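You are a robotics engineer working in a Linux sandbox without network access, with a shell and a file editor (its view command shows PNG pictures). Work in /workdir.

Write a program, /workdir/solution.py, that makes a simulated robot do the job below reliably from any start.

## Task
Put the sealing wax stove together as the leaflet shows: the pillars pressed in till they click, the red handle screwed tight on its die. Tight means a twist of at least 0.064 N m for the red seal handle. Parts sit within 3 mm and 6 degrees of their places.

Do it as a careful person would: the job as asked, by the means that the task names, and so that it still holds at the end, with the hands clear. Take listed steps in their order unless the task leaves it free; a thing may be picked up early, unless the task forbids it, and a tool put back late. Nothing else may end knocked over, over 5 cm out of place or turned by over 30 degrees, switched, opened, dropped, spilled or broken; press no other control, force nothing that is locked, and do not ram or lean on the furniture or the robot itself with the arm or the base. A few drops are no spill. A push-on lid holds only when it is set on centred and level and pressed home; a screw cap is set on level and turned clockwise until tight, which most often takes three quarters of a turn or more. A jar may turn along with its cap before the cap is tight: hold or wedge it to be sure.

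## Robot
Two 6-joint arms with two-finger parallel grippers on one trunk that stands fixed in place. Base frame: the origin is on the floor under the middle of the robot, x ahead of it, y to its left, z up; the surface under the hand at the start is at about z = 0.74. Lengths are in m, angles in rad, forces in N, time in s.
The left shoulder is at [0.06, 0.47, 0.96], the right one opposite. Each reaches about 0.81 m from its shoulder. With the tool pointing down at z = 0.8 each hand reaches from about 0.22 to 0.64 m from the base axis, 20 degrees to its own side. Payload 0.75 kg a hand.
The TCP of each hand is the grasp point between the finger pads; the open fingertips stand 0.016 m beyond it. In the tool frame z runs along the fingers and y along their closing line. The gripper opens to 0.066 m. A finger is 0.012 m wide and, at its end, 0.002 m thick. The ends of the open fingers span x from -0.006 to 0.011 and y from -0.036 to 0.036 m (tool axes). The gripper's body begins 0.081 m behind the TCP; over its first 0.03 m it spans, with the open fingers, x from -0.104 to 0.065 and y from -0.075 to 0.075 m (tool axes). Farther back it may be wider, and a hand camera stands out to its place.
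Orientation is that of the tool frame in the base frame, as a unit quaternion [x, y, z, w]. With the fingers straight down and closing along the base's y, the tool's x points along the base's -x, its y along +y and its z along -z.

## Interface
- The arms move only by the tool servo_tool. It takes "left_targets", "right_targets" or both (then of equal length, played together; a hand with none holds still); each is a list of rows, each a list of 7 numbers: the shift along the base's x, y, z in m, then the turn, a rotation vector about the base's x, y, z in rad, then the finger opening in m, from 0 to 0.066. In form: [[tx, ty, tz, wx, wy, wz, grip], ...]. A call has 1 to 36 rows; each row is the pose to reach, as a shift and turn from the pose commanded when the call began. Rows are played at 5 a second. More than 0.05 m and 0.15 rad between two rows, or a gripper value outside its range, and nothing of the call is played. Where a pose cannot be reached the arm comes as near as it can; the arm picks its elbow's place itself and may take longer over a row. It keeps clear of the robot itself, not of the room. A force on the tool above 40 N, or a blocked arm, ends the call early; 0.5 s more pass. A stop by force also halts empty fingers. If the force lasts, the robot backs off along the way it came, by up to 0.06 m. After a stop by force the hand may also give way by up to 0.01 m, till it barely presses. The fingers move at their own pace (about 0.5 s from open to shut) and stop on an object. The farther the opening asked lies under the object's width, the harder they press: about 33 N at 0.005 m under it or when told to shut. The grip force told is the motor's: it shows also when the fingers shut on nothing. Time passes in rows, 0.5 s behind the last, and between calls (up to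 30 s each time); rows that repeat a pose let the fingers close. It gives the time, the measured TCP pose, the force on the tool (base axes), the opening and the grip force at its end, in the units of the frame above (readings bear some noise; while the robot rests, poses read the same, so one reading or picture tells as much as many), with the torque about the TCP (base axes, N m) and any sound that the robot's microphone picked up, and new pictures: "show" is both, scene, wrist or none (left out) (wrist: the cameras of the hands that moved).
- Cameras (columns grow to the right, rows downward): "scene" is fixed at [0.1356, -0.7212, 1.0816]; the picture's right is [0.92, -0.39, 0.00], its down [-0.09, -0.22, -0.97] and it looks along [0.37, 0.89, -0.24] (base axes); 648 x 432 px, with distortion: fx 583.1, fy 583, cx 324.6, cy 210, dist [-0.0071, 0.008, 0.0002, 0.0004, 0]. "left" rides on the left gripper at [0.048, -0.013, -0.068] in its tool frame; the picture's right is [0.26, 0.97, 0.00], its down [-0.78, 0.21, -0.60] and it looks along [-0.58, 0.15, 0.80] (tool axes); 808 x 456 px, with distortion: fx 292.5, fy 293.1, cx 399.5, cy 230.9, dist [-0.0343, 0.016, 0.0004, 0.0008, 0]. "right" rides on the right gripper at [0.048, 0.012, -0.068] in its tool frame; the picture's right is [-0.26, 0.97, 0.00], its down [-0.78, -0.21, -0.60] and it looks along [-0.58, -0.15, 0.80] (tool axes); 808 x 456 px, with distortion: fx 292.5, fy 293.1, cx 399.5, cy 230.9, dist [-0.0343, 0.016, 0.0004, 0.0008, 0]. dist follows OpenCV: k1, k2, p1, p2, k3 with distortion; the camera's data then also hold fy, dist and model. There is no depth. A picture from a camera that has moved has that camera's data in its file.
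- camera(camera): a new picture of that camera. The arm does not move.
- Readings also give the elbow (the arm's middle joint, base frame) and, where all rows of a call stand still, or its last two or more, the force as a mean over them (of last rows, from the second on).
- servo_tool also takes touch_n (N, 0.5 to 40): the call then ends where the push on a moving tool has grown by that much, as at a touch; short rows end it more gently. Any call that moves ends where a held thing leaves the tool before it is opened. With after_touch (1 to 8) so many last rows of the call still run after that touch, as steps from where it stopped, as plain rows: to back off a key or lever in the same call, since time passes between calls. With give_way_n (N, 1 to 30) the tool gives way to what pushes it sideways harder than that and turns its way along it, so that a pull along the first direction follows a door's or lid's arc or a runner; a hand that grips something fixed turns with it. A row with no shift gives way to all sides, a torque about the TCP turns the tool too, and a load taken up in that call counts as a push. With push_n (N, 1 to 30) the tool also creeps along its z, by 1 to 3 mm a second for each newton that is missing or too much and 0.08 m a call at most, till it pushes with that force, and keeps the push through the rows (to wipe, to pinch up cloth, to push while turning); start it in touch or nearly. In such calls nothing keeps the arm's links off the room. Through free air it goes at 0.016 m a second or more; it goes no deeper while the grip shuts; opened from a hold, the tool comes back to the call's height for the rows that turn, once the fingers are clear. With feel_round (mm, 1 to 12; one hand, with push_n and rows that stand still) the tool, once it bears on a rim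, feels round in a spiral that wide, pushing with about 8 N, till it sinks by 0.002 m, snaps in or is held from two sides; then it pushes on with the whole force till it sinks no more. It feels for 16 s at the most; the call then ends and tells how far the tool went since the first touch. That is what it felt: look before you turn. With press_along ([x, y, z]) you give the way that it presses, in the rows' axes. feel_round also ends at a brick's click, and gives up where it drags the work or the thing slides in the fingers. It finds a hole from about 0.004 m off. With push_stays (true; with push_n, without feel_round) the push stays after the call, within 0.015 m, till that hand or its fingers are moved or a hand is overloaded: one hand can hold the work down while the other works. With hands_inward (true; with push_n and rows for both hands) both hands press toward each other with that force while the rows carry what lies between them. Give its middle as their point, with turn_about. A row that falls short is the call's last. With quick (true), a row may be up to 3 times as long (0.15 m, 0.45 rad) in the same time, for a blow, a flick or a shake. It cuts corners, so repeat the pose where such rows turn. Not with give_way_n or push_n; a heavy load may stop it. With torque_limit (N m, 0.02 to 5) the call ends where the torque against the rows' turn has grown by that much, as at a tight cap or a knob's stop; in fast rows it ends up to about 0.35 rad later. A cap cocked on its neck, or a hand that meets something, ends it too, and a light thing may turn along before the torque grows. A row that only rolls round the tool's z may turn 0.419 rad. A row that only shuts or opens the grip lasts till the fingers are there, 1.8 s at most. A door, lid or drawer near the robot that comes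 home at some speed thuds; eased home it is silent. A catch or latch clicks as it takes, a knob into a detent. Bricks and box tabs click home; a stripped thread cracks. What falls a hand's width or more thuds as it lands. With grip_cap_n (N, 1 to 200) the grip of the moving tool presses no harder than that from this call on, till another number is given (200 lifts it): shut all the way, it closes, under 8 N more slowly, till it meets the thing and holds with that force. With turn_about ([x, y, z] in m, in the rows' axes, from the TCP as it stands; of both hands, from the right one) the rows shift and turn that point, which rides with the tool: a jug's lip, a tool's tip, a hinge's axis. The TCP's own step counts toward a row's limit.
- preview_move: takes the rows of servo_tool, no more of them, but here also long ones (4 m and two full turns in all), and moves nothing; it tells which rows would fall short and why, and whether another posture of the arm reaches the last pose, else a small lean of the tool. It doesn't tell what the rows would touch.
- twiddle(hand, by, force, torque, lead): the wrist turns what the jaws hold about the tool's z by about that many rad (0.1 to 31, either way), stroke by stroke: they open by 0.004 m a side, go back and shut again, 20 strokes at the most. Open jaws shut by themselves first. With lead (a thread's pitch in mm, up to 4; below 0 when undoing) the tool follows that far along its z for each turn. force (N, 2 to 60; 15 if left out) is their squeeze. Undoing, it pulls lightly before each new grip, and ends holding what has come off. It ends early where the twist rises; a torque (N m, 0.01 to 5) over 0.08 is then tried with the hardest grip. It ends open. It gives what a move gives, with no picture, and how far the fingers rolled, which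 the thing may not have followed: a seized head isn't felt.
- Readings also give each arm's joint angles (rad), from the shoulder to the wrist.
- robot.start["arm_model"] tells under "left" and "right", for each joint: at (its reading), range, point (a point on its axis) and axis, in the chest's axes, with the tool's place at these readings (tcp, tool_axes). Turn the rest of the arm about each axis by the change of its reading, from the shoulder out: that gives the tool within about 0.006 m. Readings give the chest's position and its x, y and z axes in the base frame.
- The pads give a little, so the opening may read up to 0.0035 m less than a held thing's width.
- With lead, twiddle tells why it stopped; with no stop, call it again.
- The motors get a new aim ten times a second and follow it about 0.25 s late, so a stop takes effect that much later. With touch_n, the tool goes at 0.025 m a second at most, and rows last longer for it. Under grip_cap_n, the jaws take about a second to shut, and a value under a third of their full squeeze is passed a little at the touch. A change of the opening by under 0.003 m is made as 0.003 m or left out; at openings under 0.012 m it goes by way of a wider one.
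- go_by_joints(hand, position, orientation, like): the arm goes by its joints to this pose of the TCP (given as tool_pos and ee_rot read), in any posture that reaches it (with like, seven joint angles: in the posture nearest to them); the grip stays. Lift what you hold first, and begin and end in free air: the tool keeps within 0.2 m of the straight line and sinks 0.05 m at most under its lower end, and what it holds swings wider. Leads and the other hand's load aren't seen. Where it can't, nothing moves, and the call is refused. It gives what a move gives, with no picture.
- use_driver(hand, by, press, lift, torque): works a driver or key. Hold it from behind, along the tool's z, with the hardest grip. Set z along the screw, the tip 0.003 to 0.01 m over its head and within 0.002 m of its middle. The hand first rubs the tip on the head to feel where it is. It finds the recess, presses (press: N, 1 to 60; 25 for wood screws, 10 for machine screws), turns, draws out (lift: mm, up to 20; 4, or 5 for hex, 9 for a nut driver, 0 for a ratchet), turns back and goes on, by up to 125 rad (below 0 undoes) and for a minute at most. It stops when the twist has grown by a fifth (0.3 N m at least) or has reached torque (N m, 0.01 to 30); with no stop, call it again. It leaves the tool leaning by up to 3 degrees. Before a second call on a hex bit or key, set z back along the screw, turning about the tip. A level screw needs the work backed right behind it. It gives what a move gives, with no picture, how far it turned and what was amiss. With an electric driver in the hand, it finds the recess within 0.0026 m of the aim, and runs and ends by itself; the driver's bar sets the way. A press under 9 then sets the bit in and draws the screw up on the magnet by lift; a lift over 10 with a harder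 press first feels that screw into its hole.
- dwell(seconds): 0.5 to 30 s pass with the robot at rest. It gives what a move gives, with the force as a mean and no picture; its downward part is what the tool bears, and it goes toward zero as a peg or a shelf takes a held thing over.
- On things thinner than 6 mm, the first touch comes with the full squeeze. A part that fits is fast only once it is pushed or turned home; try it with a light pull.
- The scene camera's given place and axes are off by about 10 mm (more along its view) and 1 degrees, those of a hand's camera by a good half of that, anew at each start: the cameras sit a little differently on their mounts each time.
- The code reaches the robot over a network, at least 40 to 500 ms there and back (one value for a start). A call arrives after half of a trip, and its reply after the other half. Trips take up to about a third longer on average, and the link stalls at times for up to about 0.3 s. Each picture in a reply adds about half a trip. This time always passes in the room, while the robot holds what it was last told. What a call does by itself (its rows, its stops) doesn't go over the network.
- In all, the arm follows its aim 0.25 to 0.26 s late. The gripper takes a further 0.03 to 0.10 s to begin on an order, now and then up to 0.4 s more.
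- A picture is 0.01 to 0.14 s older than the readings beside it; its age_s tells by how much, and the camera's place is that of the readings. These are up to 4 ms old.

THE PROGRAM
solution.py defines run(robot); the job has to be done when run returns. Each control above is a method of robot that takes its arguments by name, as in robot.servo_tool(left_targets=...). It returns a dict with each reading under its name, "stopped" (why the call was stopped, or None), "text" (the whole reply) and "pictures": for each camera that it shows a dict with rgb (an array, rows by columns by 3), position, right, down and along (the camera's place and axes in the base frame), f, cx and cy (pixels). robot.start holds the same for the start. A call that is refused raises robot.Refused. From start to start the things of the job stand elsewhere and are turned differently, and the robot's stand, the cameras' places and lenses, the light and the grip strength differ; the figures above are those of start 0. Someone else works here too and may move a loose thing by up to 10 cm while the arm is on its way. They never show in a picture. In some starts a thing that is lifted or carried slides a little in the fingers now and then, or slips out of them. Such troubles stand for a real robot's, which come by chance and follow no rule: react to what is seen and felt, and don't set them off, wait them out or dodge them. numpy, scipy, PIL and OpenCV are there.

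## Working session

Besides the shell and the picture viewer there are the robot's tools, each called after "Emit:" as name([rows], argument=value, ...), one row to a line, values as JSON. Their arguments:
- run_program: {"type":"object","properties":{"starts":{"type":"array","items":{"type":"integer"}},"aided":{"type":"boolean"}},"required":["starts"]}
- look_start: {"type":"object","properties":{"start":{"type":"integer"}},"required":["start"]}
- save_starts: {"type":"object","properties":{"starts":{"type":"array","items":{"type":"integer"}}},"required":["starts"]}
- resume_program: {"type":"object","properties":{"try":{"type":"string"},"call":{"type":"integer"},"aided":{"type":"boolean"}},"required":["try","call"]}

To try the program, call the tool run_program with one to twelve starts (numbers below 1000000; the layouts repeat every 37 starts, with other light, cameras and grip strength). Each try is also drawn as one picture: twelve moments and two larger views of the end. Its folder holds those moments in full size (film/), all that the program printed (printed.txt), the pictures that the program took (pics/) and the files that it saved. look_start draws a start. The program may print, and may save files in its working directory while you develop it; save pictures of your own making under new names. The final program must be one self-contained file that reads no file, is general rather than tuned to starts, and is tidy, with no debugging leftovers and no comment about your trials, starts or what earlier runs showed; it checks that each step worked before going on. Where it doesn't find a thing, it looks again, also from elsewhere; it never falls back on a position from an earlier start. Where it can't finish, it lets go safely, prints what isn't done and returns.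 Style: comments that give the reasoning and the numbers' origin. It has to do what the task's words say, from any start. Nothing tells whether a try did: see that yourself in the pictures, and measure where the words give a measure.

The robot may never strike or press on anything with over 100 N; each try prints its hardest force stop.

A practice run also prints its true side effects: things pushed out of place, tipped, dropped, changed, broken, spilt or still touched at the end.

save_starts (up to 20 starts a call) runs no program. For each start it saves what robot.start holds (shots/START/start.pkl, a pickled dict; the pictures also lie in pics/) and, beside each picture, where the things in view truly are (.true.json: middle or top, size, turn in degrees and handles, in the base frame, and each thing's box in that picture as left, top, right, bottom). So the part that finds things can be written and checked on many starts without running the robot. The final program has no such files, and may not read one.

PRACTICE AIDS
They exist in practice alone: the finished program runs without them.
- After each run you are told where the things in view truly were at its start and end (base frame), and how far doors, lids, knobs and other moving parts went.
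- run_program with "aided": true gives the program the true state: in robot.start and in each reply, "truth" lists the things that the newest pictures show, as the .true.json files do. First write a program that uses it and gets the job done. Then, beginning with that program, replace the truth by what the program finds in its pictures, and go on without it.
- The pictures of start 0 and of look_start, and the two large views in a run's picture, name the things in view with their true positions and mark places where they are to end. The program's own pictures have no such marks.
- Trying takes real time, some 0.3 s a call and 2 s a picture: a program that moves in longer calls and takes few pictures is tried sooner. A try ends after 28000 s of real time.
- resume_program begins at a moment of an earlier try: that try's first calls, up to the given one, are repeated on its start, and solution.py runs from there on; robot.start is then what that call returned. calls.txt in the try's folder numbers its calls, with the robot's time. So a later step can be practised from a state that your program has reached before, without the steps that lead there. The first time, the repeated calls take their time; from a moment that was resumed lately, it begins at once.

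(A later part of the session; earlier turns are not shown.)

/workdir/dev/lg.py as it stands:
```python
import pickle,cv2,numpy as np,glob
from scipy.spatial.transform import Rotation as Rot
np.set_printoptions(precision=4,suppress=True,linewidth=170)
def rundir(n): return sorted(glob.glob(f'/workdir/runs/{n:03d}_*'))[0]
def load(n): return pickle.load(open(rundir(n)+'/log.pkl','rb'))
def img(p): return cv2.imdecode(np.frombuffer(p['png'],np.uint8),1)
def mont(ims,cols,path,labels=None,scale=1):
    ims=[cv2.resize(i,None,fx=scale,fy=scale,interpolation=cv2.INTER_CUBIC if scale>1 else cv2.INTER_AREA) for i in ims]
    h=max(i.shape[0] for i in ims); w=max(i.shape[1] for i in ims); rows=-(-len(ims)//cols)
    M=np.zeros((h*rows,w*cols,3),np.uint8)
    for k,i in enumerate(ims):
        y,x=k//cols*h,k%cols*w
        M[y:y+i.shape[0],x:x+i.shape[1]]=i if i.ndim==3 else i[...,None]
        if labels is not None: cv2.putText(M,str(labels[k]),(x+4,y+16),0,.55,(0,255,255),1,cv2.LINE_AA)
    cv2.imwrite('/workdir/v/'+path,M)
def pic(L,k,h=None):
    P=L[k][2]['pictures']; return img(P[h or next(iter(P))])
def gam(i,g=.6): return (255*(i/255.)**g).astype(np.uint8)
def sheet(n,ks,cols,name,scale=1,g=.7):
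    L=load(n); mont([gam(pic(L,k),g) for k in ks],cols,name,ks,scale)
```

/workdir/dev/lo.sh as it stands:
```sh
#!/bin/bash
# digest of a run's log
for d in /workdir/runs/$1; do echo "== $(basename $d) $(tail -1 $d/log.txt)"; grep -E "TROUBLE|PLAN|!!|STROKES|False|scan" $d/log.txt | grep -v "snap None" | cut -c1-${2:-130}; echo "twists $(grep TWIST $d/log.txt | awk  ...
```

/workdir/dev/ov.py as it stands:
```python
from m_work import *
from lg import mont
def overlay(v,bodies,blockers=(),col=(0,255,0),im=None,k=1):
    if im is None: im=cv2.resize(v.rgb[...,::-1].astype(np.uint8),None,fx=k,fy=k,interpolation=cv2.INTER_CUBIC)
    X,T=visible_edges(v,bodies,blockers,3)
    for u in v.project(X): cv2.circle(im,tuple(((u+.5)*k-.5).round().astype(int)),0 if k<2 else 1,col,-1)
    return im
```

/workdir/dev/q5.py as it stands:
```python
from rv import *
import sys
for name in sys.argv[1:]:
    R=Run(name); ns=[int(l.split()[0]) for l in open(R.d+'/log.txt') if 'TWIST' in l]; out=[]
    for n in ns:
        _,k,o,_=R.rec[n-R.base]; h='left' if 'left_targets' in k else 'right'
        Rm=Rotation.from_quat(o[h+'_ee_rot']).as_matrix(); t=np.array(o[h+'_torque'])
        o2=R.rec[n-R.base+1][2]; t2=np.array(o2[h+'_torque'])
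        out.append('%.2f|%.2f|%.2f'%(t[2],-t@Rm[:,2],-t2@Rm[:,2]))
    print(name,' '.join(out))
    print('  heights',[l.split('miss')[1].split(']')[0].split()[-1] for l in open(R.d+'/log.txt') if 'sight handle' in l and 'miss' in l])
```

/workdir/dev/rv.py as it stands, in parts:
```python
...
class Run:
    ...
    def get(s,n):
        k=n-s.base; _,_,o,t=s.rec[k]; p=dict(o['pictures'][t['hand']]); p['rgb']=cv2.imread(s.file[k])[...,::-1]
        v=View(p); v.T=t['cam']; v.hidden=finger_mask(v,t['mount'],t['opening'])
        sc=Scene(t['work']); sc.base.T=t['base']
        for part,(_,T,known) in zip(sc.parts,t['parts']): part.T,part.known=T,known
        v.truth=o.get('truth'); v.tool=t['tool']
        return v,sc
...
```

Emit:
run_program(starts=[19,24,34,15,27,3,6,7,9,10,12,13], aided=true)

```text
start 19: the program ran to its end; ended at 698 s after 404 calls; force stops 0; side effects: none; picture: runs/019_start19/film.png
truly, at the start (base frame, m): tea light middle [0.363, 0.427, 0.757], turned -107.0 degrees; copper hob plate middle [0.365, 0.19, 0.761], turned -90.0 degrees; wax melting spoon middle [0.431, -0.155, 0.754], turned 83.0 degrees; square brass seal die middle [0.277, -0.073, 0.753], turned -89.0 degrees; brass pillar middle [0.425, 0.29, 0.78], turned 90.0 degrees; brass pillar middle [0.425, 0.35, 0.78], turned 90.0 degrees; brass pillar middle [0.495, 0.29, 0.78], turned 90.0 degrees; brass pillar middle [0.495, 0.35, 0.78], turned 90.0 degrees; red seal handle middle [0.628, -0.127, 0.755], turned -12.0 degrees; walnut stove base middle [0.505, 0.08, 0.784], turned -90.0 degrees; wax project board middle [0.455, 0.1, 0.75], turned -90.0 degrees; wax stove leaflet middle [0.771, 0.19, 0.873], turned -84.0 degrees
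truly, at the end (base frame, m): tea light middle [0.505, 0.131, 0.765], turned -149.0 degrees; copper hob plate middle [0.504, 0.13, 0.812], turned -90.0 degrees; wax melting spoon middle [0.505, 0.085, 0.814], turned -90.0 degrees; square brass seal die middle [0.479, 0.01, 0.768], turned 176.0 degrees; brass pillar middle [0.526, 0.151, 0.787], turned 89.0 degrees; brass pillar middle [0.484, 0.151, 0.787], turned 75.0 degrees; brass pillar middle [0.526, 0.109, 0.787], turned 89.0 degrees; brass pillar middle [0.484, 0.109, 0.787], turned 90.0 degrees; red seal handle middle [0.479, 0.01, 0.807], turned 176.0 degrees; wax project board middle [0.455, 0.1, 0.75], turned -90.0 degrees; keepsake box middle [0.465, -0.635, 0.755], turned -90.0 degrees; folded red t-shirt middle [0.5, -0.637, 0.775], turned -89.0 degrees; folded green t-shirt middle [0.508, -0.636, 0.754], turned -91.0 degrees; walnut stove base middle [0.504, 0.08, 0.784], turned -90.0 degrees
Mishap: the spoon slipped out of the fingers
Mishap: the spoon has swivelled too far in the fingers
The stove is assembled.

start 24: the program ran to its end; ended at 531 s after 301 calls; force stops 0; side effects: none; picture: runs/019_start24/film.png
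truly, at the start (base frame, m): tea light middle [0.28, 0.277, 0.754], turned -78.0 degrees; copper hob plate middle [0.365, 0.14, 0.761], turned -90.0 degrees; wax melting spoon middle [0.31, -0.107, 0.75], turned 10.0 degrees; square brass seal die middle [0.384, -0.003, 0.76], turned 91.0 degrees; brass pillar middle [0.425, 0.24, 0.78], turned 90.0 degrees; brass pillar middle [0.425, 0.3, 0.78], turned 90.0 degrees; brass pillar middle [0.495, 0.24, 0.78], turned 90.0 degrees; brass pillar middle [0.495, 0.3, 0.78], turned 90.0 degrees; red seal handle middle [0.616, -0.134, 0.757], turned -25.0 degrees; walnut stove base middle [0.505, 0.03, 0.784], turned -90.0 degrees; wax project board middle [0.455, 0.05, 0.75], turned -90.0 degrees
truly, at the end (base frame, m): tea light middle [0.504, 0.081, 0.765], turned 56.0 degrees; copper hob plate middle [0.504, 0.081, 0.812], turned -90.0 degrees; wax melting spoon middle [0.504, 0.036, 0.814], turned -90.0 degrees; square brass seal die middle [0.48, -0.04, 0.768], turned 86.0 degrees; brass pillar middle [0.526, 0.101, 0.787], turned 75.0 degrees; brass pillar middle [0.484, 0.101, 0.787], turned 60.0 degrees; brass pillar middle [0.526, 0.059, 0.787], turned 75.0 degrees; brass pillar middle [0.484, 0.059, 0.787], turned 62.0 degrees; red seal handle middle [0.48, -0.04, 0.807], turned -106.0 degrees; wax project board middle [0.455, 0.05, 0.75], turned -90.0 degrees
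The stove is assembled.

start 34: the program ran to its end; ended at 109 s after 52 calls; force stops 0; side effects: none; picture: runs/019_start34/film.png
truly, at the start (base frame, m): tea light middle [0.486, 0.445, 0.756], turned 67.0 degrees; copper hob plate middle [0.415, 0.19, 0.761], turned -90.0 degrees; wax melting spoon middle [0.494, -0.192, 0.754], turned -60.0 degrees; square brass seal die middle [0.596, -0.217, 0.76], turned 109.0 degrees; brass pillar middle [0.475, 0.29, 0.78], turned 90.0 degrees; brass pillar middle [0.475, 0.35, 0.78], turned 90.0 degrees; brass pillar middle [0.545, 0.29, 0.78], turned 90.0 degrees; brass pillar middle [0.545, 0.35, 0.78], turned 90.0 degrees; red seal handle middle [0.363, -0.148, 0.759], turned 159.0 degrees; wax project board middle [0.505, 0.1, 0.75], turned -90.0 degrees; walnut stove base middle [0.555, 0.08, 0.784], turned -90.0 degrees
truly, at the end (base frame, m): copper hob plate middle [0.415, 0.19, 0.761], turned -90.0 degrees; wax melting spoon middle [0.494, -0.192, 0.754], turned -60.0 degrees; square brass seal die middle [0.596, -0.217, 0.76], turned 109.0 degrees; brass pillar middle [0.545, 0.29, 0.78], turned 90.0 degrees; red seal handle middle [0.363, -0.148, 0.759], turned 159.0 degrees; wax project board middle [0.505, 0.1, 0.75], turned -90.0 degrees; keepsake box middle [0.515, -0.635, 0.755], turned -90.0 degrees
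Giving up: the tea light is not to be found
Not done: tea light, pillar, pillar, pillar, pillar, hob, spoon, die, handle.

start 15: the program ran to its end; ended at 842 s after 493 calls; force stops 0; side effects: none; picture: runs/019_start15/film.png
truly, at the start (base frame, m): tea light middle [0.32, 0.031, 0.757], turned 145.0 degrees; copper hob plate middle [0.365, 0.14, 0.761], turned -90.0 degrees; wax melting spoon middle [0.314, -0.165, 0.75], turned -34.0 degrees; square brass seal die middle [0.442, -0.175, 0.76], turned 32.0 degrees; brass pillar middle [0.425, 0.24, 0.78], turned 90.0 degrees; brass pillar middle [0.425, 0.3, 0.78], turned 90.0 degrees; brass pillar middle [0.495, 0.24, 0.78], turned 90.0 degrees; brass pillar middle [0.495, 0.3, 0.78], turned 90.0 degrees; red seal handle middle [0.63, -0.228, 0.755], turned 26.0 degrees; walnut stove base middle [0.505, 0.03, 0.784], turned -90.0 degrees; wax project board middle [0.455, 0.05, 0.75], turned -90.0 degrees; wax stove leaflet middle [0.743, 0.082, 0.873], turned -91.0 degrees
truly, at the end (base frame, m): tea light middle [0.501, 0.083, 0.765], turned 162.0 degrees; copper hob plate middle [0.501, 0.083, 0.812], turned -90.0 degrees; wax melting spoon middle [0.502, 0.039, 0.814], turned -89.0 degrees; square brass seal die middle [0.477, -0.037, 0.768], turned -3.0 degrees; brass pillar middle [0.48, 0.104, 0.787], turned 83.0 degrees; brass pillar middle [0.523, 0.062, 0.787], turned 74.0 degrees; brass pillar middle [0.481, 0.062, 0.787], turned 92.0 degrees; red seal handle middle [0.477, -0.037, 0.807], turned -63.0 degrees; wax project board middle [0.455, 0.05, 0.75], turned -90.0 degrees
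Mishap: the spoon can't be set as it sits in the fingers
Mishap: the spoon slipped out of the fingers
Mishap: the spoon can't be set as it sits in the fingers
Mishap: the handle didn't come tight
The stove is assembled.

start 27: the program ran to its end; ended at 293 s after 136 calls; force stops 0; side effects: none; picture: runs/019_start27/film.png
truly, at the start (base frame, m): tea light middle [0.354, 0.336, 0.757], turned 116.0 degrees; copper hob plate middle [0.415, 0.24, 0.761], turned -90.0 degrees; wax melting spoon middle [0.387, -0.014, 0.754], turned -34.0 degrees; square brass seal die middle [0.518, -0.181, 0.76], turned -6.0 degrees; brass pillar middle [0.475, 0.34, 0.78], turned 90.0 degrees; brass pillar middle [0.475, 0.4, 0.78], turned 90.0 degrees; brass pillar middle [0.545, 0.34, 0.78], turned 90.0 degrees; brass pillar middle [0.545, 0.4, 0.78], turned 90.0 degrees; red seal handle middle [0.523, 0.002, 0.759], turned -29.0 degrees; wax project board middle [0.505, 0.15, 0.75], turned -90.0 degrees; walnut stove base middle [0.555, 0.13, 0.784], turned -90.0 degrees
truly, at the end (base frame, m): tea light middle [0.463, 0.265, 0.765], turned 97.0 degrees; copper hob plate middle [0.415, 0.24, 0.761], turned -90.0 degrees; wax melting spoon middle [0.387, -0.014, 0.754], turned -34.0 degrees; square brass seal die middle [0.518, -0.181, 0.76], turned -6.0 degrees; brass pillar middle [0.475, 0.34, 0.78], turned 90.0 degrees; brass pillar middle [0.475, 0.4, 0.78], turned 90.0 degrees; brass pillar middle [0.545, 0.34, 0.78], turned 90.0 degrees; brass pillar middle [0.545, 0.4, 0.78], turned 90.0 degrees; red seal handle middle [0.523, 0.002, 0.759], turned -32.0 degrees; wax project board middle [0.505, 0.15, 0.75], turned -90.0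 degrees; keepsake box middle [0.515, -0.585, 0.755], turned -90.0 degrees; toy cube middle [0.377, -0.685, 0.761], turned -78.0 degrees; walnut stove base middle [0.555, 0.13, 0.784], turned -90.0 degrees; folded red t-shirt middle [0.551, -0.587, 0.775], turned -89.0 degrees; folded green t-shirt middle [0.558, -0.586, 0.754], turned -91.0 degrees
Mishap: the tea light slipped out of the fingers
Mishap: the tea light is not to be found
Mishap: the tea light is not to be found
Mishap: no hand gets at the tea light
Mishap: no hand gets at the tea light
Mishap: no hand gets at the tea light
Mishap: no hand gets at the tea light
Mishap: no hand gets at the tea light
Not done: tea light, pillar, pillar, pillar, pillar, hob, spoon, die, handle.

start 3: the program ran to its end; ended at 596 s after 316 calls; force stops 0; side effects: none; picture: runs/019_start3/film.png
truly, at the start (base frame, m): tea light middle [0.356, 0.001, 0.757], turned -145.0 degrees; copper hob plate middle [0.365, 0.14, 0.761], turned -90.0 degrees; wax melting spoon middle [0.322, -0.228, 0.752], turned 159.0 degrees; square brass seal die middle [0.309, -0.157, 0.76], turned -88.0 degrees; brass pillar middle [0.425, 0.24, 0.78], turned 90.0 degrees; brass pillar middle [0.425, 0.3, 0.78], turned 90.0 degrees; brass pillar middle [0.495, 0.24, 0.78], turned 90.0 degrees; brass pillar middle [0.495, 0.3, 0.78], turned 90.0 degrees; red seal handle middle [0.368, -0.112, 0.759], turned 54.0 degrees; wax project board middle [0.455, 0.05, 0.75], turned -90.0 degrees; walnut stove base middle [0.505, 0.03, 0.784], turned -90.0 degrees; wax stove leaflet middle [0.779, 0.125, 0.873], turned -82.0 degrees
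truly, at the end (base frame, m): copper hob plate middle [0.505, 0.08, 0.812], turned -90.0 degrees; wax melting spoon middle [0.506, 0.035, 0.814], turned -90.0 degrees; square brass seal die middle [0.48, -0.04, 0.768], turned -93.0 degrees; brass pillar middle [0.526, 0.059, 0.787], turned 75.0 degrees; brass pillar middle [0.484, 0.059, 0.787], turned 74.0 degrees; red seal handle middle [0.48, -0.04, 0.807], turned -155.0 degrees; wax project board middle [0.455, 0.05, 0.75], turned -90.0 degrees
The stove is assembled.

start 6: the program ran to its end; ended at 587 s after 338 calls; force stops 0; side effects: none; picture: runs/019_start6/film.png
truly, at the start (base frame, m): tea light middle [0.504, 0.245, 0.757], turned 81.0 degrees; copper hob plate middle [0.415, 0.19, 0.761], turned -90.0 degrees; wax melting spoon middle [0.438, -0.035, 0.754], turned 126.0 degrees; square brass seal die middle [0.524, -0.193, 0.76], turned -68.0 degrees; brass pillar middle [0.475, 0.29, 0.78], turned 90.0 degrees; brass pillar middle [0.475, 0.35, 0.78], turned 90.0 degrees; brass pillar middle [0.545, 0.29, 0.78], turned 90.0 degrees; brass pillar middle [0.545, 0.35, 0.78], turned 90.0 degrees; red seal handle middle [0.381, -0.128, 0.759], turned -170.0 degrees; wax project board middle [0.505, 0.1, 0.75], turned -90.0 degrees; walnut stove base middle [0.555, 0.08, 0.784], turned -90.0 degrees
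truly, at the end (base frame, m): tea light middle [0.555, 0.131, 0.765], turned -28.0 degrees; copper hob plate middle [0.554, 0.131, 0.812], turned -90.0 degrees; wax melting spoon middle [0.554, 0.087, 0.814], turned -89.0 degrees; square brass seal die middle [0.529, 0.011, 0.768], turned -93.0 degrees; brass pillar middle [0.575, 0.152, 0.787], turned 91.0 degrees; brass pillar middle [0.533, 0.152, 0.787], turned 75.0 degrees; brass pillar middle [0.575, 0.11, 0.787], turned 75.0 degrees; brass pillar middle [0.533, 0.11, 0.787], turned 90.0 degrees; red seal handle middle [0.529, 0.011, 0.807], turned -114.0 degrees; wax project board middle [0.505, 0.1, 0.75], turned -90.0 degrees
The stove is assembled.

start 7: the program ran to its end; ended at 539 s after 341 calls; force stops 0; side effects: none; picture: runs/019_start7/film.png
truly, at the start (base frame, m): tea light middle [0.484, 0.375, 0.757], turned 44.0 degrees; copper hob plate middle [0.415, 0.14, 0.761], turned -90.0 degrees; wax melting spoon middle [0.411, -0.158, 0.754], turned -164.0 degrees; square brass seal die middle [0.655, -0.22, 0.76], turned 167.0 degrees; brass pillar middle [0.475, 0.24, 0.78], turned 90.0 degrees; brass pillar middle [0.475, 0.3, 0.78], turned 90.0 degrees; brass pillar middle [0.545, 0.24, 0.78], turned 90.0 degrees; brass pillar middle [0.545, 0.3, 0.78], turned 90.0 degrees; red seal handle middle [0.57, -0.299, 0.755], turned -129.0 degrees; wax project board middle [0.505, 0.05, 0.75], turned -90.0 degrees; walnut stove base middle [0.555, 0.03, 0.784], turned -90.0 degrees
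truly, at the end (base frame, m): tea light middle [0.555, 0.081, 0.765], turned 7.0 degrees; copper hob plate middle [0.553, 0.081, 0.812], turned -90.0 degrees; wax melting spoon middle [0.554, 0.036, 0.814], turned -90.0 degrees; square brass seal die middle [0.529, -0.039, 0.768], turned 177.0 degrees; brass pillar middle [0.575, 0.102, 0.787], turned 75.0 degrees; brass pillar middle [0.533, 0.102, 0.787], turned 75.0 degrees; brass pillar middle [0.575, 0.06, 0.787], turned 75.0 degrees; brass pillar middle [0.533, 0.06, 0.787], turned 60.0 degrees; red seal handle middle [0.529, -0.039, 0.807], turned 147.0 degrees; wax project board middle [0.505, 0.05, 0.75], turned -90.0 degrees
The stove is assembled.

start 9: the program ran to its end; ended at 699 s after 342 calls; force stops 0; side effects: none; picture: runs/019_start9/film.png
truly, at the start (base frame, m): tea light middle [0.319, 0.067, 0.757], turned -113.0 degrees; copper hob plate middle [0.365, 0.14, 0.761], turned -90.0 degrees; wax melting spoon middle [0.316, -0.097, 0.754], turned 69.0 degrees; square brass seal die middle [0.601, -0.27, 0.76], turned 108.0 degrees; brass pillar middle [0.425, 0.24, 0.78], turned 90.0 degrees; brass pillar middle [0.425, 0.3, 0.78], turned 90.0 degrees; brass pillar middle [0.495, 0.24, 0.78], turned 90.0 degrees; brass pillar middle [0.495, 0.3, 0.78], turned 90.0 degrees; red seal handle middle [0.422, -0.155, 0.759], turned -60.0 degrees; walnut stove base middle [0.505, 0.03, 0.784], turned -90.0 degrees; wax project board middle [0.455, 0.05, 0.75], turned -90.0 degrees
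truly, at the end (base frame, m): tea light middle [0.505, 0.081, 0.765], turned -105.0 degrees; copper hob plate middle [0.505, 0.08, 0.812], turned -90.0 degrees; wax melting spoon middle [0.504, 0.035, 0.814], turned -90.0 degrees; square brass seal die middle [0.48, -0.04, 0.768], turned 86.0 degrees; brass pillar middle [0.526, 0.101, 0.787], turned 89.0 degrees; brass pillar middle [0.484, 0.101, 0.787], turned 60.0 degrees; brass pillar middle [0.526, 0.059, 0.787], turned 69.0 degrees; brass pillar middle [0.484, 0.059, 0.787], turned 59.0 degrees; red seal handle middle [0.48, -0.04, 0.807], turned -156.0 degrees; wax project board middle [0.455, 0.05, 0.75], turned -90.0 degrees
The stove is assembled.

start 10: the program ran to its end; ended at 492 s after 290 calls; force stops 0; side effects: none; picture: runs/019_start10/film.png
truly, at the start (base frame, m): tea light middle [0.37, 0.383, 0.757], turned 137.0 degrees; copper hob plate middle [0.365, 0.14, 0.761], turned -90.0 degrees; wax melting spoon middle [0.545, -0.286, 0.751], turned -57.0 degrees; square brass seal die middle [0.348, -0.019, 0.76], turned -5.0 degrees; brass pillar middle [0.425, 0.24, 0.78], turned 90.0 degrees; brass pillar middle [0.425, 0.3, 0.78], turned 90.0 degrees; brass pillar middle [0.495, 0.24, 0.78], turned 90.0 degrees; brass pillar middle [0.495, 0.3, 0.78], turned 90.0 degrees; red seal handle middle [0.55, -0.151, 0.759], turned 63.0 degrees; wax project board middle [0.455, 0.05, 0.75], turned -90.0 degrees; walnut stove base middle [0.505, 0.03, 0.784], turned -90.0 degrees
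truly, at the end (base frame, m): tea light middle [0.504, 0.081, 0.765], turned 92.0 degrees; copper hob plate middle [0.503, 0.081, 0.812], turned -89.0 degrees; wax melting spoon middle [0.503, 0.035, 0.814], turned -89.0 degrees; brass pillar middle [0.524, 0.103, 0.787], turned 76.0 degrees; brass pillar middle [0.482, 0.102, 0.787], turned 75.0 degrees; brass pillar middle [0.524, 0.061, 0.787], turned 81.0 degrees; brass pillar middle [0.482, 0.06, 0.787], turned 63.0 degrees; red seal handle middle [0.479, -0.039, 0.807], turned -114.0 degrees; wax project board middle [0.455, 0.05, 0.75], turned -90.0 degrees
The stove is assembled.

start 12: the program ran to its end; ended at 514 s after 326 calls; force stops 0; side effects: none; picture: runs/019_start12/film.png
truly, at the start (base frame, m): tea light middle [0.462, 0.377, 0.757], turned 81.0 degrees; copper hob plate middle [0.415, 0.14, 0.761], turned -90.0 degrees; wax melting spoon middle [0.394, -0.018, 0.754], turned -9.0 degrees; square brass seal die middle [0.477, -0.2, 0.76], turned 2.0 degrees; brass pillar middle [0.475, 0.24, 0.78], turned 90.0 degrees; brass pillar middle [0.475, 0.3, 0.78], turned 90.0 degrees; brass pillar middle [0.545, 0.24, 0.78], turned 90.0 degrees; brass pillar middle [0.545, 0.3, 0.78], turned 90.0 degrees; red seal handle middle [0.643, -0.115, 0.759], turned 1.0 degrees; wax project board middle [0.505, 0.05, 0.75], turned -90.0 degrees; walnut stove base middle [0.555, 0.03, 0.784], turned -90.0 degrees
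truly, at the end (base frame, m): tea light middle [0.555, 0.08, 0.765], turned 49.0 degrees; copper hob plate middle [0.554, 0.081, 0.812], turned -90.0 degrees; wax melting spoon middle [0.553, 0.037, 0.814], turned -89.0 degrees; square brass seal die middle [0.529, -0.04, 0.768], turned -4.0 degrees; brass pillar middle [0.575, 0.101, 0.787], turned 93.0 degrees; brass pillar middle [0.533, 0.101, 0.787], turned 88.0 degrees; brass pillar middle [0.575, 0.059, 0.787], turned 61.0 degrees; brass pillar middle [0.533, 0.059, 0.787], turned 61.0 degrees; red seal handle middle [0.529, -0.04, 0.807], turned -165.0 degrees
The stove is assembled.

start 13: the program ran to its end; ended at 597 s after 304 calls; force stops 0; side effects: none; picture: runs/019_start13/film.png
truly, at the start (base frame, m): tea light middle [0.353, 0.291, 0.757], turned 175.0 degrees; copper hob plate middle [0.365, 0.14, 0.761], turned -90.0 degrees; wax melting spoon middle [0.311, -0.132, 0.754], turned 84.0 degrees; square brass seal die middle [0.61, -0.209, 0.76], turned 57.0 degrees; brass pillar middle [0.425, 0.24, 0.78], turned 90.0 degrees; brass pillar middle [0.425, 0.3, 0.78], turned 90.0 degrees; brass pillar middle [0.495, 0.24, 0.78], turned 90.0 degrees; brass pillar middle [0.495, 0.3, 0.78], turned 90.0 degrees; red seal handle middle [0.443, -0.232, 0.759], turned 88.0 degrees; wax project board middle [0.455, 0.05, 0.75], turned -90.0 degrees; walnut stove base middle [0.505, 0.03, 0.784], turned -90.0 degrees
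truly, at the end (base frame, m): tea light middle [0.504, 0.079, 0.765], turned 158.0 degrees; copper hob plate middle [0.503, 0.079, 0.812], turned -90.0 degrees; wax melting spoon middle [0.503, 0.034, 0.814], turned -89.0 degrees; square brass seal die middle [0.479, -0.04, 0.768], turned -3.0 degrees; brass pillar middle [0.525, 0.101, 0.787], turned 102.0 degrees; brass pillar middle [0.483, 0.101, 0.787], turned 60.0 degrees; brass pillar middle [0.525, 0.059, 0.787], turned 76.0 degrees; brass pillar middle [0.483, 0.059, 0.787], turned 60.0 degrees; red seal handle middle [0.479, -0.04, 0.807], turned 145.0 degrees; wax project board middle [0.455, 0.05, 0.75], turned -90.0 degrees
The stove is assembled.
```

```bash
cd /workdir/runs; grep -E "scan" 019_start34/log.txt | cut -c1-200; echo; f(){ awk -v a=$2 -v b=$3 '$1>=a && $1<=b' 019_start$1/log.txt | grep -vE "^[0-9]+ (look)" | sed -E 's/ q \[.*//; s/ +/ /g' | cut -c1-170; }; f 27 10 32; grep -E "scan|TROUBLE" 019_start27/log.txt | awk '$1>32' | cut -c1-130 | head -48
```

```text
8 scan 8.6s handle 1.79 OK d0.32 [-192. -228.   11.]; spoon 1.62 OK d0.35 [ -83. -233.    6.]; tea light 1.00 cut  d0.33 [-277. -197.    5.]
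8 scan 3.7s tea light 1.24  d0.38 [-75. 359.  17.]; tea light 0.98 cut  d0.32 [-284.  121.   12.]; die 0.97  d0.40 [-66. 372.   6.]; die 0.85 cut  d0.34 [-286.  104.    5.]
11 scan 4.1s tea light 1.07  d0.19 [-68. 369.   8.]
14 scan 15.4s tea light 1.10  d0.21 [-278.  -73.   13.]; die 0.85  d0.20 [-278. -271.    3.]; die 0.82  d0.22 [-279.  -70.    4.]
16 scan 3.8s die 1.67 OK d0.24 [  41. -297.    9.]
19 scan 1.8s 
21 scan 3.1s 
23 scan 0.4s 
25 scan 1.6s tea light 1.32  d0.34 [-67. 366.   9.]
27 scan 0.5s 
29 scan 0.2s 
31 scan 0.3s 
34 scan 1.1s 
36 scan 0.2s 
39 scan 0.6s tea light 1.22  d0.28 [-69. 365.   8.]
41 scan 0.2s 
43 scan 0.1s 
45 scan 0.1s 
48 scan 0.4s 

10 move l t29 off [-1.4 0.3 0.2 -0.1 0. -0.5] F [-3.5, 7.1, -1.5] g65.9
11 scan 1.6s spoon 1.64 OK d0.18 [-205. -119. 6.]
11 --- STEP tea light t 29.0
11 PLAN tea light left 0.4 direct lean 5 side 1 spare 9
12 move l t35 off [-0.2 -0.3 -0.5 0. 0.1 -0.1] F [-0.9, 0.7, -4.3] g56.2
13 sight tea light True 133/0.59 moved [-0.2 0.2 -3.7 -2. 9.5 0.1] at [-199. 207. 8.] t2 true [-201. 206. 10.] t0 y116.0
14 move l t38 off [-0.1 -0.3 -0.2 -0. 0.2 0.3] F [-2.9, 1.0, -2.4] g56.2
15 sight tea light True 162/0.73 moved [-1.5 -0.4 3.7 -0.6 -1. 0. ] at [-201. 206. 12.] t1 true [-201. 206. 10.] t0 y116.0
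16 move l t41 off [-1.1 0. 0.2 -0. 0.2 -0.1] F [-2.9, 1.6, 1.0] g56.2
17 sight tea light True 171/0.83 moved [-0. 0.1 -0.1 -0.1 0.1 0. ] at [-201. 206. 11.] t1 true [-201. 206. 10.] t0 y116.0
18 grip l t44 off [ 1.3 0.1 0.2 0.1 -0.5 0.2] F [1.6, -1.0, 0.1] g36.7
19 move l t46 off [ 1.8 -0.4 0.9 -0.2 -0.3 -0.1] F [0.7, 0.1, -8.1] g36.7
20 held 112/0.90 slid [-1.2 0.2 0.4 -0. -0.4 -0. ] miss [-197.8 155.9 34.6] 0.4 true [-198. 206. 52.] t1 y117.0
21 !! None stopped in row 6 (left hand): the held thing left the tool; the commanded pose is now the measured one 
21 move l t50 off [-51.4 53. 5.5 0.3 0.2 15.6] F [1.1, -1.6, 0.8] g10.4
21 TROUBLE the tea light slipped out of the fingers
21 --- recover
22 grip l t51 off [-0.2 0.4 -0. 0.1 -0. 0. ] F [1.3, -0.5, 0.3] g22.0
23 move l t52 off [ 6.7 -2.8 11.7 -0.9 -1.6 0.1] F [3.2, -1.9, -6.4] g22.0
23 --- inspect
24 move l t55 off [ 4.4 -3.4 9.3 -0.9 -0.8 0.1] F [3.4, -2.3, -1.5] g65.9
26 --- STEP tea light t 55.9
26 scan 1.5s 
27 move l t61 off [-0.3 -1.8 -0.7 0.1 -0. 0.1] F [2.8, -1.7, -2.5] g65.9
28 scan 0.3s tea light 1.30 OK d0.24 [-93. 135. 14.]
28 PLAN tea light left 0.3 direct lean 5 side 1 spare 9
29 move l t65 off [-0.3 1.1 -1.8 0.3 0.2 0.3] F [-1.3, 2.2, -4.0] g56.2
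30 sight tea light False 116/0.21 moved [0. 0. 0. 0. 0. 0.] at [-93. 135. 14.] t13 true [-92. 135. 18.] t29 y97.0
30 scan 0.8s 
31 move l t71 off [ 3.2 -0.3 3.4 -0.3 -0.8 0.1] F [2.2, -1.7, 1.1] g65.9
32 scan 0.6s tea light 1.30 cut d0.24 [-271. 52. 12.]
34 scan 1.7s tea light 1.00  d0.20 [-280.  -21.   12.]
36 scan 0.6s tea light 0.94  d0.24 [-91. 135.  13.]
38 scan 1.2s 
40 scan 0.5s tea light 0.96  d0.18 [-90. 135.  12.]
42 scan 1.4s tea light 0.83 cut  d0.31 [-282.   80.    7.]; tea light 0.80 cut  d0.24 [-275.  309.   14.]
44 scan 2.1s tea light 1.11 cut  d0.17 [-335.  280.   12.]
46 scan 1.6s 
48 scan 0.4s tea light 0.85  d0.24 [-92. 135.  16.]
50 scan 0.4s 
52 scan 0.5s 
54 scan 2.0s tea light 0.92  d0.37 [-120.  135.   30.]
56 scan 0.4s tea light 1.02  d0.19 [-96. 135.  22.]
58 scan 0.4s 
60 scan 0.1s 
62 scan 0.2s 
64 scan 1.0s 
66 TROUBLE the tea light is not to be found
70 scan 1.6s 
72 scan 0.4s tea light 0.98  d0.24 [-96. 135.  22.]
74 scan 0.7s tea light 0.95  d0.18 [-94. 135.  21.]
76 scan 0.6s tea light 0.86  d0.24 [-88. 133.  20.]
78 scan 0.9s tea light 1.18  d0.25 [-275.  254.   13.]
80 scan 2.5s tea light 1.25 cut  d0.18 [-347.  190.   12.]; tea light 0.84 cut  d0.17 [-335.  246.   12.]
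82 scan 0.6s tea light 1.10 cut  d0.24 [-95. 133.  22.]
84 scan 1.2s tea light 0.82  d0.39 [-102.  138.   17.]
86 scan 2.0s tea light 0.83  d0.39 [-111.  144.   24.]
88 scan 0.4s tea light 0.85  d0.24 [-92. 136.  18.]
90 scan 0.5s 
92 scan 0.6s tea light 0.81  d0.24 [-93. 136.  19.]
94 scan 2.0s 
96 scan 0.2s 
98 scan 0.5s 
100 scan 0.1s 
102 scan 0.7s 
104 scan 0.2s 
106 TROUBLE the tea light is not to be found
110 scan 1.7s 
112 scan 0.4s tea light 1.16  d0.25 [-92. 137.  16.]
114 scan 0.4s tea light 0.97  d0.19 [-90. 135.  12.]
116 scan 0.9s tea light 1.20 cut  d0.25 [-313.  121.   13.]; tea light 0.94  d0.29 [-274.   30.   13.]; tea light 0.91 cut  d0.24 
118 scan 1.2s tea light 1.23 OK d0.22 [-366.  159.   12.]
118 TROUBLE no hand gets at the tea light
122 TROUBLE no hand gets at the tea light
126 TROUBLE no hand gets at the tea light
130 TROUBLE no hand gets at the tea light
134 TROUBLE no hand gets at the tea light
```

```bash
cd /workdir/dev && cat > z4.py <<'EOF'
from rv import *
import sys
ims=[];lab=[]
for a in sys.argv[1:]:
    name,n=a.split(':'); R=Run(name); v,sc=R.get(int(n)); ims.append(v.rgb[...,::-1].astype(np.uint8)); lab.append(a)
mont(ims,2,'a.png',lab,scale=.8)
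EOF
python z4.py 019_start34:11 019_start34:39 019_start27:30 019_start27:40 019_start27:118 019_start27:44
```

```text
(no output)
```

View /workdir/v/a.png

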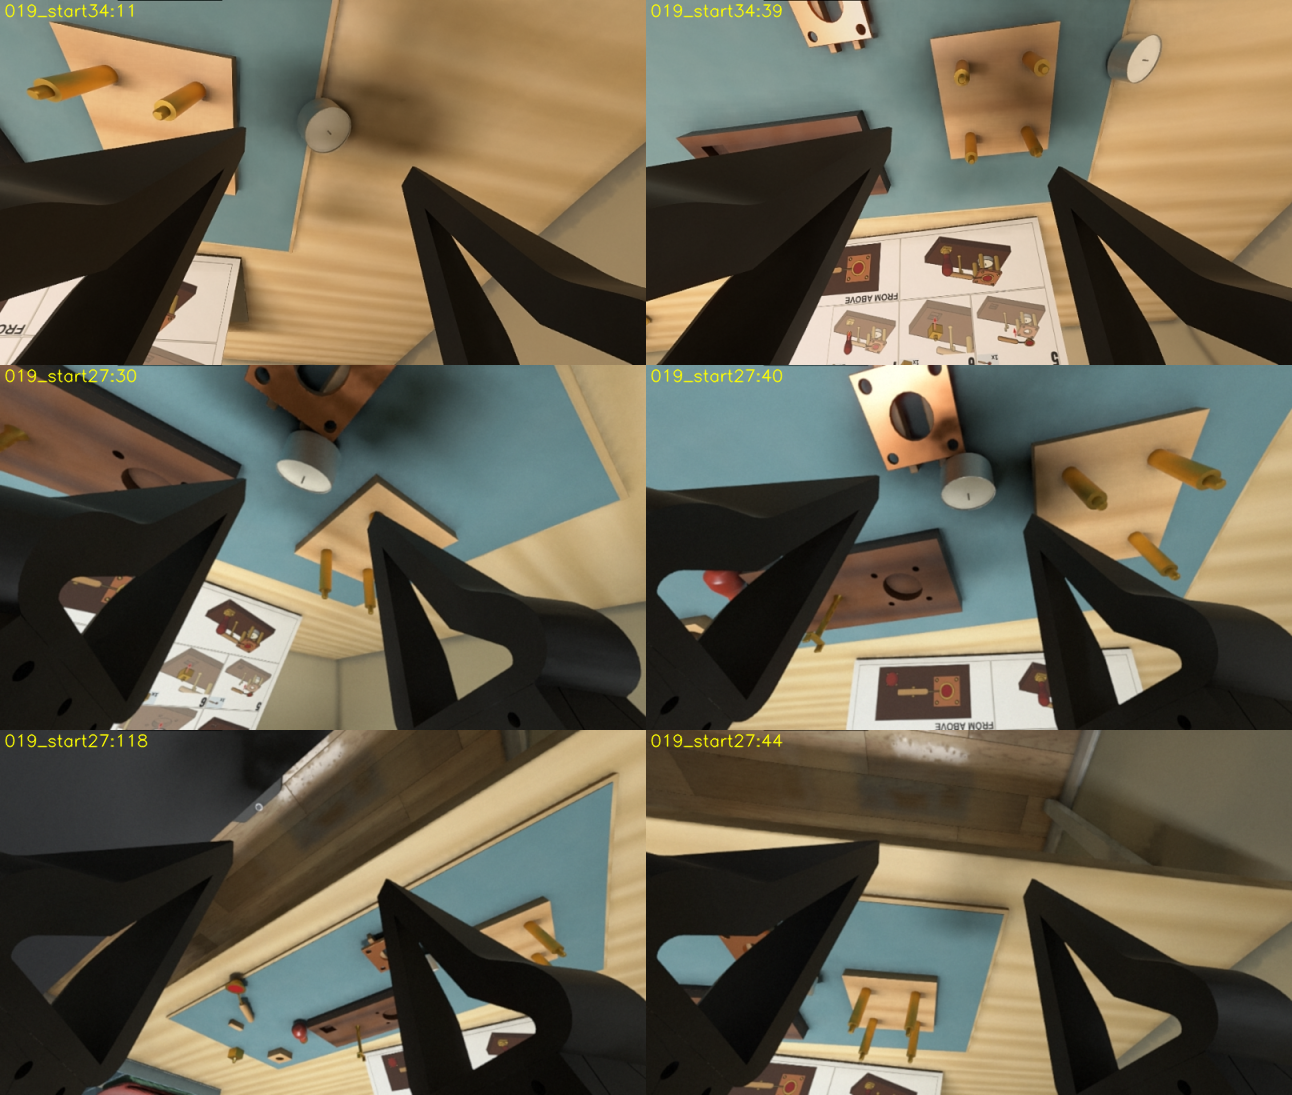

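```bash
cd /workdir/runs && f(){ awk -v a=$2 -v b=$3 '$1>=a && $1<=b' 019_start$1/log.txt | grep -E "held|grip|PLAN|TROUBLE|!!|STROKES" | sed -E 's/ q \[.*//; s/ off \[.*\] g/ g/; s/ +/ /g' | cut -c1-140; }; grep -E "STEP (spoon|die)" 019_start15/log.txt 019_start19/log.txt | cut -c1-60; a=$(grep -m1 "STEP spoon" 019_start15/log.txt | awk '{print $1}'); b=$(grep -m1 "STEP die" 019_start15/log.txt | awk '{print $1}'); f 15 $a $b; echo;  a=$(grep -m1 "STEP spoon" 019_start19/log.txt | awk '{print $1}'); b=$(grep -m1 "STEP die" 019_start19/log.txt | awk '{print $1}'); f 19 $a $b; cd ../dev; python q5.py 019_start15 | cut -c1-900;  ./lo.sh '019_*' | grep -E "twists|STROKES"
```

```text
019_start15/log.txt:186 --- STEP spoon t 246.0
019_start15/log.txt:207 --- STEP spoon t 277.4
019_start15/log.txt:224 --- STEP spoon t 298.9
019_start15/log.txt:250 --- STEP spoon t 328.9
019_start15/log.txt:269 --- STEP die t 354.0
019_start19/log.txt:160 --- STEP spoon t 216.2
019_start19/log.txt:195 --- STEP spoon t 271.5
019_start19/log.txt:219 --- STEP spoon t 310.5
019_start19/log.txt:238 --- STEP die t 336.8
186 PLAN spoon right 2.6 direct lean 40 side 1 spare 9
194 grip r t262 g10.5
196 held 215/0.85 slid [-0.2 0.1 -0.2 6.6 -0.2 -6.1] miss [-227.7 -218. -21.5] 56.1 true [-190. -196. 44.] t8 y-33.0
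196 TROUBLE the spoon can't be set as it sits in the fingers
198 held 222/0.77 slid [ 0.4 0.2 0.3 4.4 0.1 -3.5] miss [-225.4 -216.8 18.2] 57.0 true [-189. -196. 84.] t13 y-34.0
200 held 219/0.79 slid [ 0. -0.1 0.1 -0.8 -0. 0.8] miss [-174.8 -81.5 -35.4] 29.8 true [-155. -72. 27.] t6 y-60.0
202 grip r t272 g24.0
207 PLAN spoon left 0.2 direct lean 25 side 3 spare 9
215 grip l t290 g10.2
217 held 268/0.75 slid [-0.1 0.1 -0. 4.3 -0.7 -1.7] miss [-177.1 -81.6 -16.2] 29.6 true [-157. -71. 46.] t9 y-61.0
218 !! None stopped in row 5 (left hand): the held thing left the tool; the commanded pose is now the measured one 
218 TROUBLE the spoon slipped out of the fingers
219 grip l t295 g12.0
226 PLAN spoon left 1.5 direct lean 25 side -15 spare 9
228 PLAN spoon left 3.6 direct lean 40 side -5 spare 9
237 grip l t314 g10.5
239 held 285/0.65 slid [-0.2 0.3 0.1 9.9 -1.9 -2.3] miss [-136.6 -68.5 -14.3] 56.2 true [-115. -55. 47.] t52 y-67.0
239 TROUBLE the spoon can't be set as it sits in the fingers
241 held 285/0.68 slid [ 0.1 0.1 0. -0. 0.2 -0.1] miss [-136.8 -68.5 25.9] 56.4 true [-115. -55. 87.] t52 y-67.0
243 held 285/0.63 slid [ 0.2 -0.1 -0.2 0.4 0.9 -0.2] miss [-190.2 -76.9 -25.5] 55.9 true [-163. -63. 32.] t47 y-60.0
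245 grip l t325 g23.4
250 PLAN spoon left 0.7 direct lean 22 side -11 spare 9
257 grip l t337 g9.9
259 held 259/0.66 slid [-0.6 -0.1 -0.4 9.4 -1.8 -2.3] miss [-189.5 -81.1 -14.4] 45.8 true [-164. -66. 47.] t35 y-58.0
261 held 267/0.61 slid [ 0.2 0.2 -0.1 1.1 0.8 -0.7] miss [ 1.3 1.3 36.5] 1.1 true [ -2. 9. 103.] t2 y-88.0
263 held 267/0.59 slid [ 0.1 -0. -0.1 0.6 0.3 -0.2] miss [ 2. 1.1 15.9] 0.3 true [-1. 9. 83.] t1 y-89.0
265 held 276/0.60 slid [ 0.4 0. 1.7 0.4 0.7 -0.5] miss [ 2.7 -0.7 5.3] 0.8 true [-0. 7. 73.] t1 y-88.0
267 grip l t353 g21.9
269 PLAN die right 0.5 direct lean 15 side -2 spare 9

160 PLAN spoon right 0.2 aside lean 15 side -0 spare 9
168 grip r t231 g10.1
170 held 313/0.68 slid [ 0.2 -0.6 -0. -21.9 0.4 5.6] miss [ -84.6 -330.8 -14. ] 172.5 true [ -76. -236. 47.] t21 y83.0
172 held 315/0.75 slid [-0. 0. 0.1 1.2 -0.2 0. ] miss [-172.1 -157.5 -32.6] 149.9 true [-149. -68. 30.] t6 y60.0
174 grip r t242 g23.8
176 PLAN spoon left 0.5 direct lean 15 side 1 spare 9
186 grip l t261 g10.5
188 held 273/0.80 slid [ 0. -0.1 -0.2 -6.5 0.3 1.4] miss [-179.2 -158.3 -13.3] 149.9 true [-155. -69. 48.] t10 y60.0
189 !! None stopped in row 4 (left hand): the held thing left the tool; the commanded pose is now the measured one 
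189 TROUBLE the spoon slipped out of the fingers
190 grip l t266 g12.1
197 PLAN spoon left 0.7 direct lean 25 side -1 spare 9
204 grip l t288 g10.5
206 held 304/0.85 slid [-0. 0. -0.2 -0.5 -0.1 0.1] miss [-162.1 -155.5 -13.4] 144.9 true [-135. -68. 48.] t6 y55.0
208 held 282/0.67 slid [ 0.7 0.2 3.6 -15.6 -6.9 6.5] miss [ 4.2 0. 24.1] 17.9 true [ 1. 7. 96.] t20 y-89.0
208 TROUBLE the spoon has swivelled too far in the fingers
210 held 284/0.74 slid [ 0.1 -0.3 -0.4 -1.8 0. 0.3] miss [ 5.2 -0.6 67.1] 20.0 true [ 2. 6. 139.] t20 y-89.0
212 held 290/0.76 slid [ 0.2 -0.3 -0.6 -1.4 0.6 0.1] miss [-176.2 -82.2 -26.1] 30.4 true [-154. -72. 35.] t6 y-60.0
214 grip l t306 g23.8
219 PLAN spoon left 0.2 direct lean 20 side -3 spare 9
226 grip l t320 g10.5
228 held 292/0.75 slid [-0.3 0.1 -0.1 6. 0.1 -1.6] miss [-177.8 -79.7 -16.7] 30.9 true [-155. -70. 46.] t10 y-61.0
230 held 291/0.67 slid [ 0. -0.1 -0.1 -0.6 -0.1 0. ] miss [ 0.6 2.2 35. ] 1.0 true [ 1. 7. 102.] t1 y-89.0
232 held 291/0.60 slid [ 0. 0. -0.2 0.7 0.1 -0.2] miss [ 1.8 1.4 15.6] 0.4 true [ 2. 6. 83.] t1 y-90.0
234 held 292/0.63 slid [-0. -0. 0. 0.2 -0.1 -0.1] miss [-0.5 1.6 4.7] 0.6 true [-0. 7. 72.] t1 y-90.0
236 grip l t336 g21.5
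238 PLAN die right 1.3 direct lean 25 side 0 spare 9
019_start15 0.23|0.08|0.07 0.09|0.04|0.03 0.10|-0.01|-0.03 0.10|0.01|-0.01 0.14|0.02|-0.01 0.09|-0.02|0.00 0.08|-0.05|-0.06 0.06|-0.05|-0.03 0.09|-0.00|-0.03 0.15|0.02|-0.01 0.18|0.03|0.02 0.15|0.04|0.06 0.17|0.02|-0.02 0.15|0.03|0.03 0.12|-0.00|0.01 0.17|0.02|0.01 0.13|0.00|-0.03 0.14|0.05|-0.03 0.17|0.03|-0.02 0.12|-0.01|-0.02 0.13|0.01|0.00 0.18|0.05|0.04 -0.04|0.10|-0.04 0.25|0.13|-0.01 0.21|0.09|-0.05 0.23|0.16|0.02
  heights ['3.5', '3.4', '2.8', '2.2', '1.7', '1.7', '0.8', '0.9', '0.6', '0.5', '0.2', '0.2', '0.1', '0.2', '0.2', '0.', '0.', '0.3', '-0.1', '0.3', '0.2', '0.2', '0.2', '0.2', '0.3', '0.1']
219 STROKES right 135 lean 30
twists 0.00 0.07 0.03 -0.04 0.02 -0.00 0.13 0.09 0.17 0.23  snaps 4
237 STROKES right 110 lean 35
twists 0.12 -0.07 -0.07 0.09 -0.05 -0.07 0.05 -0.05 -0.10 -0.05 0.19 0.06 0.28 0.22  snaps 4
233 STROKES right 135 lean 30
twists 0.18 0.02 0.08 0.03 0.09 0.07 0.04 0.11 0.29 0.29 0.28  snaps 4
323 STROKES right 125 lean 25
458 STROKES right 130 lean 25
twists 0.13 0.04 -0.01 0.01 0.03 -0.02 -0.06 -0.06 -0.00 0.02 0.03 0.05 0.02 0.03 -0.00 0.02 0.00 0.05 0.03 -0.01 0.01 0.05 0.11 0.14 0.10 0.17  snaps 4
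297 STROKES left 115 lean 35
twists 0.26 -0.05 -0.03 0.04 -0.10 -0.05 -0.04 -0.05 -0.07 0.06 0.02 -0.00 -0.03 0.06 0.01 -0.02 0.07  snaps 4
230 STROKES right 130 lean 25
twists -0.07 -0.05 -0.05 0.04 -0.01 -0.05 -0.04 0.10 0.23 0.18  snaps 4
twists  snaps 0
245 STROKES right 135 lean 20
twists -0.03 -0.05 0.01 0.01 -0.06 0.07 -0.01 0.09 0.29 0.25  snaps 4
twists  snaps 0
242 STROKES left 100 lean 40
twists -0.13 0.02 -0.12 -0.08 -0.03 -0.11 -0.01 -0.13 -0.13 -0.09 0.06 0.06 -0.03 0.10  snaps 4
245 STROKES right 105 lean 40
twists 0.10 0.11 0.18 0.07 0.09 -0.02 0.09 0.02 0.05 0.06 0.23 0.26 0.25 0.25  snaps 4
265 STROKES right 135 lean 25
twists -0.04 -0.07 -0.03 -0.06 0.04 0.04 -0.09 0.11 0.12 0.11 0.14  snaps 4
```

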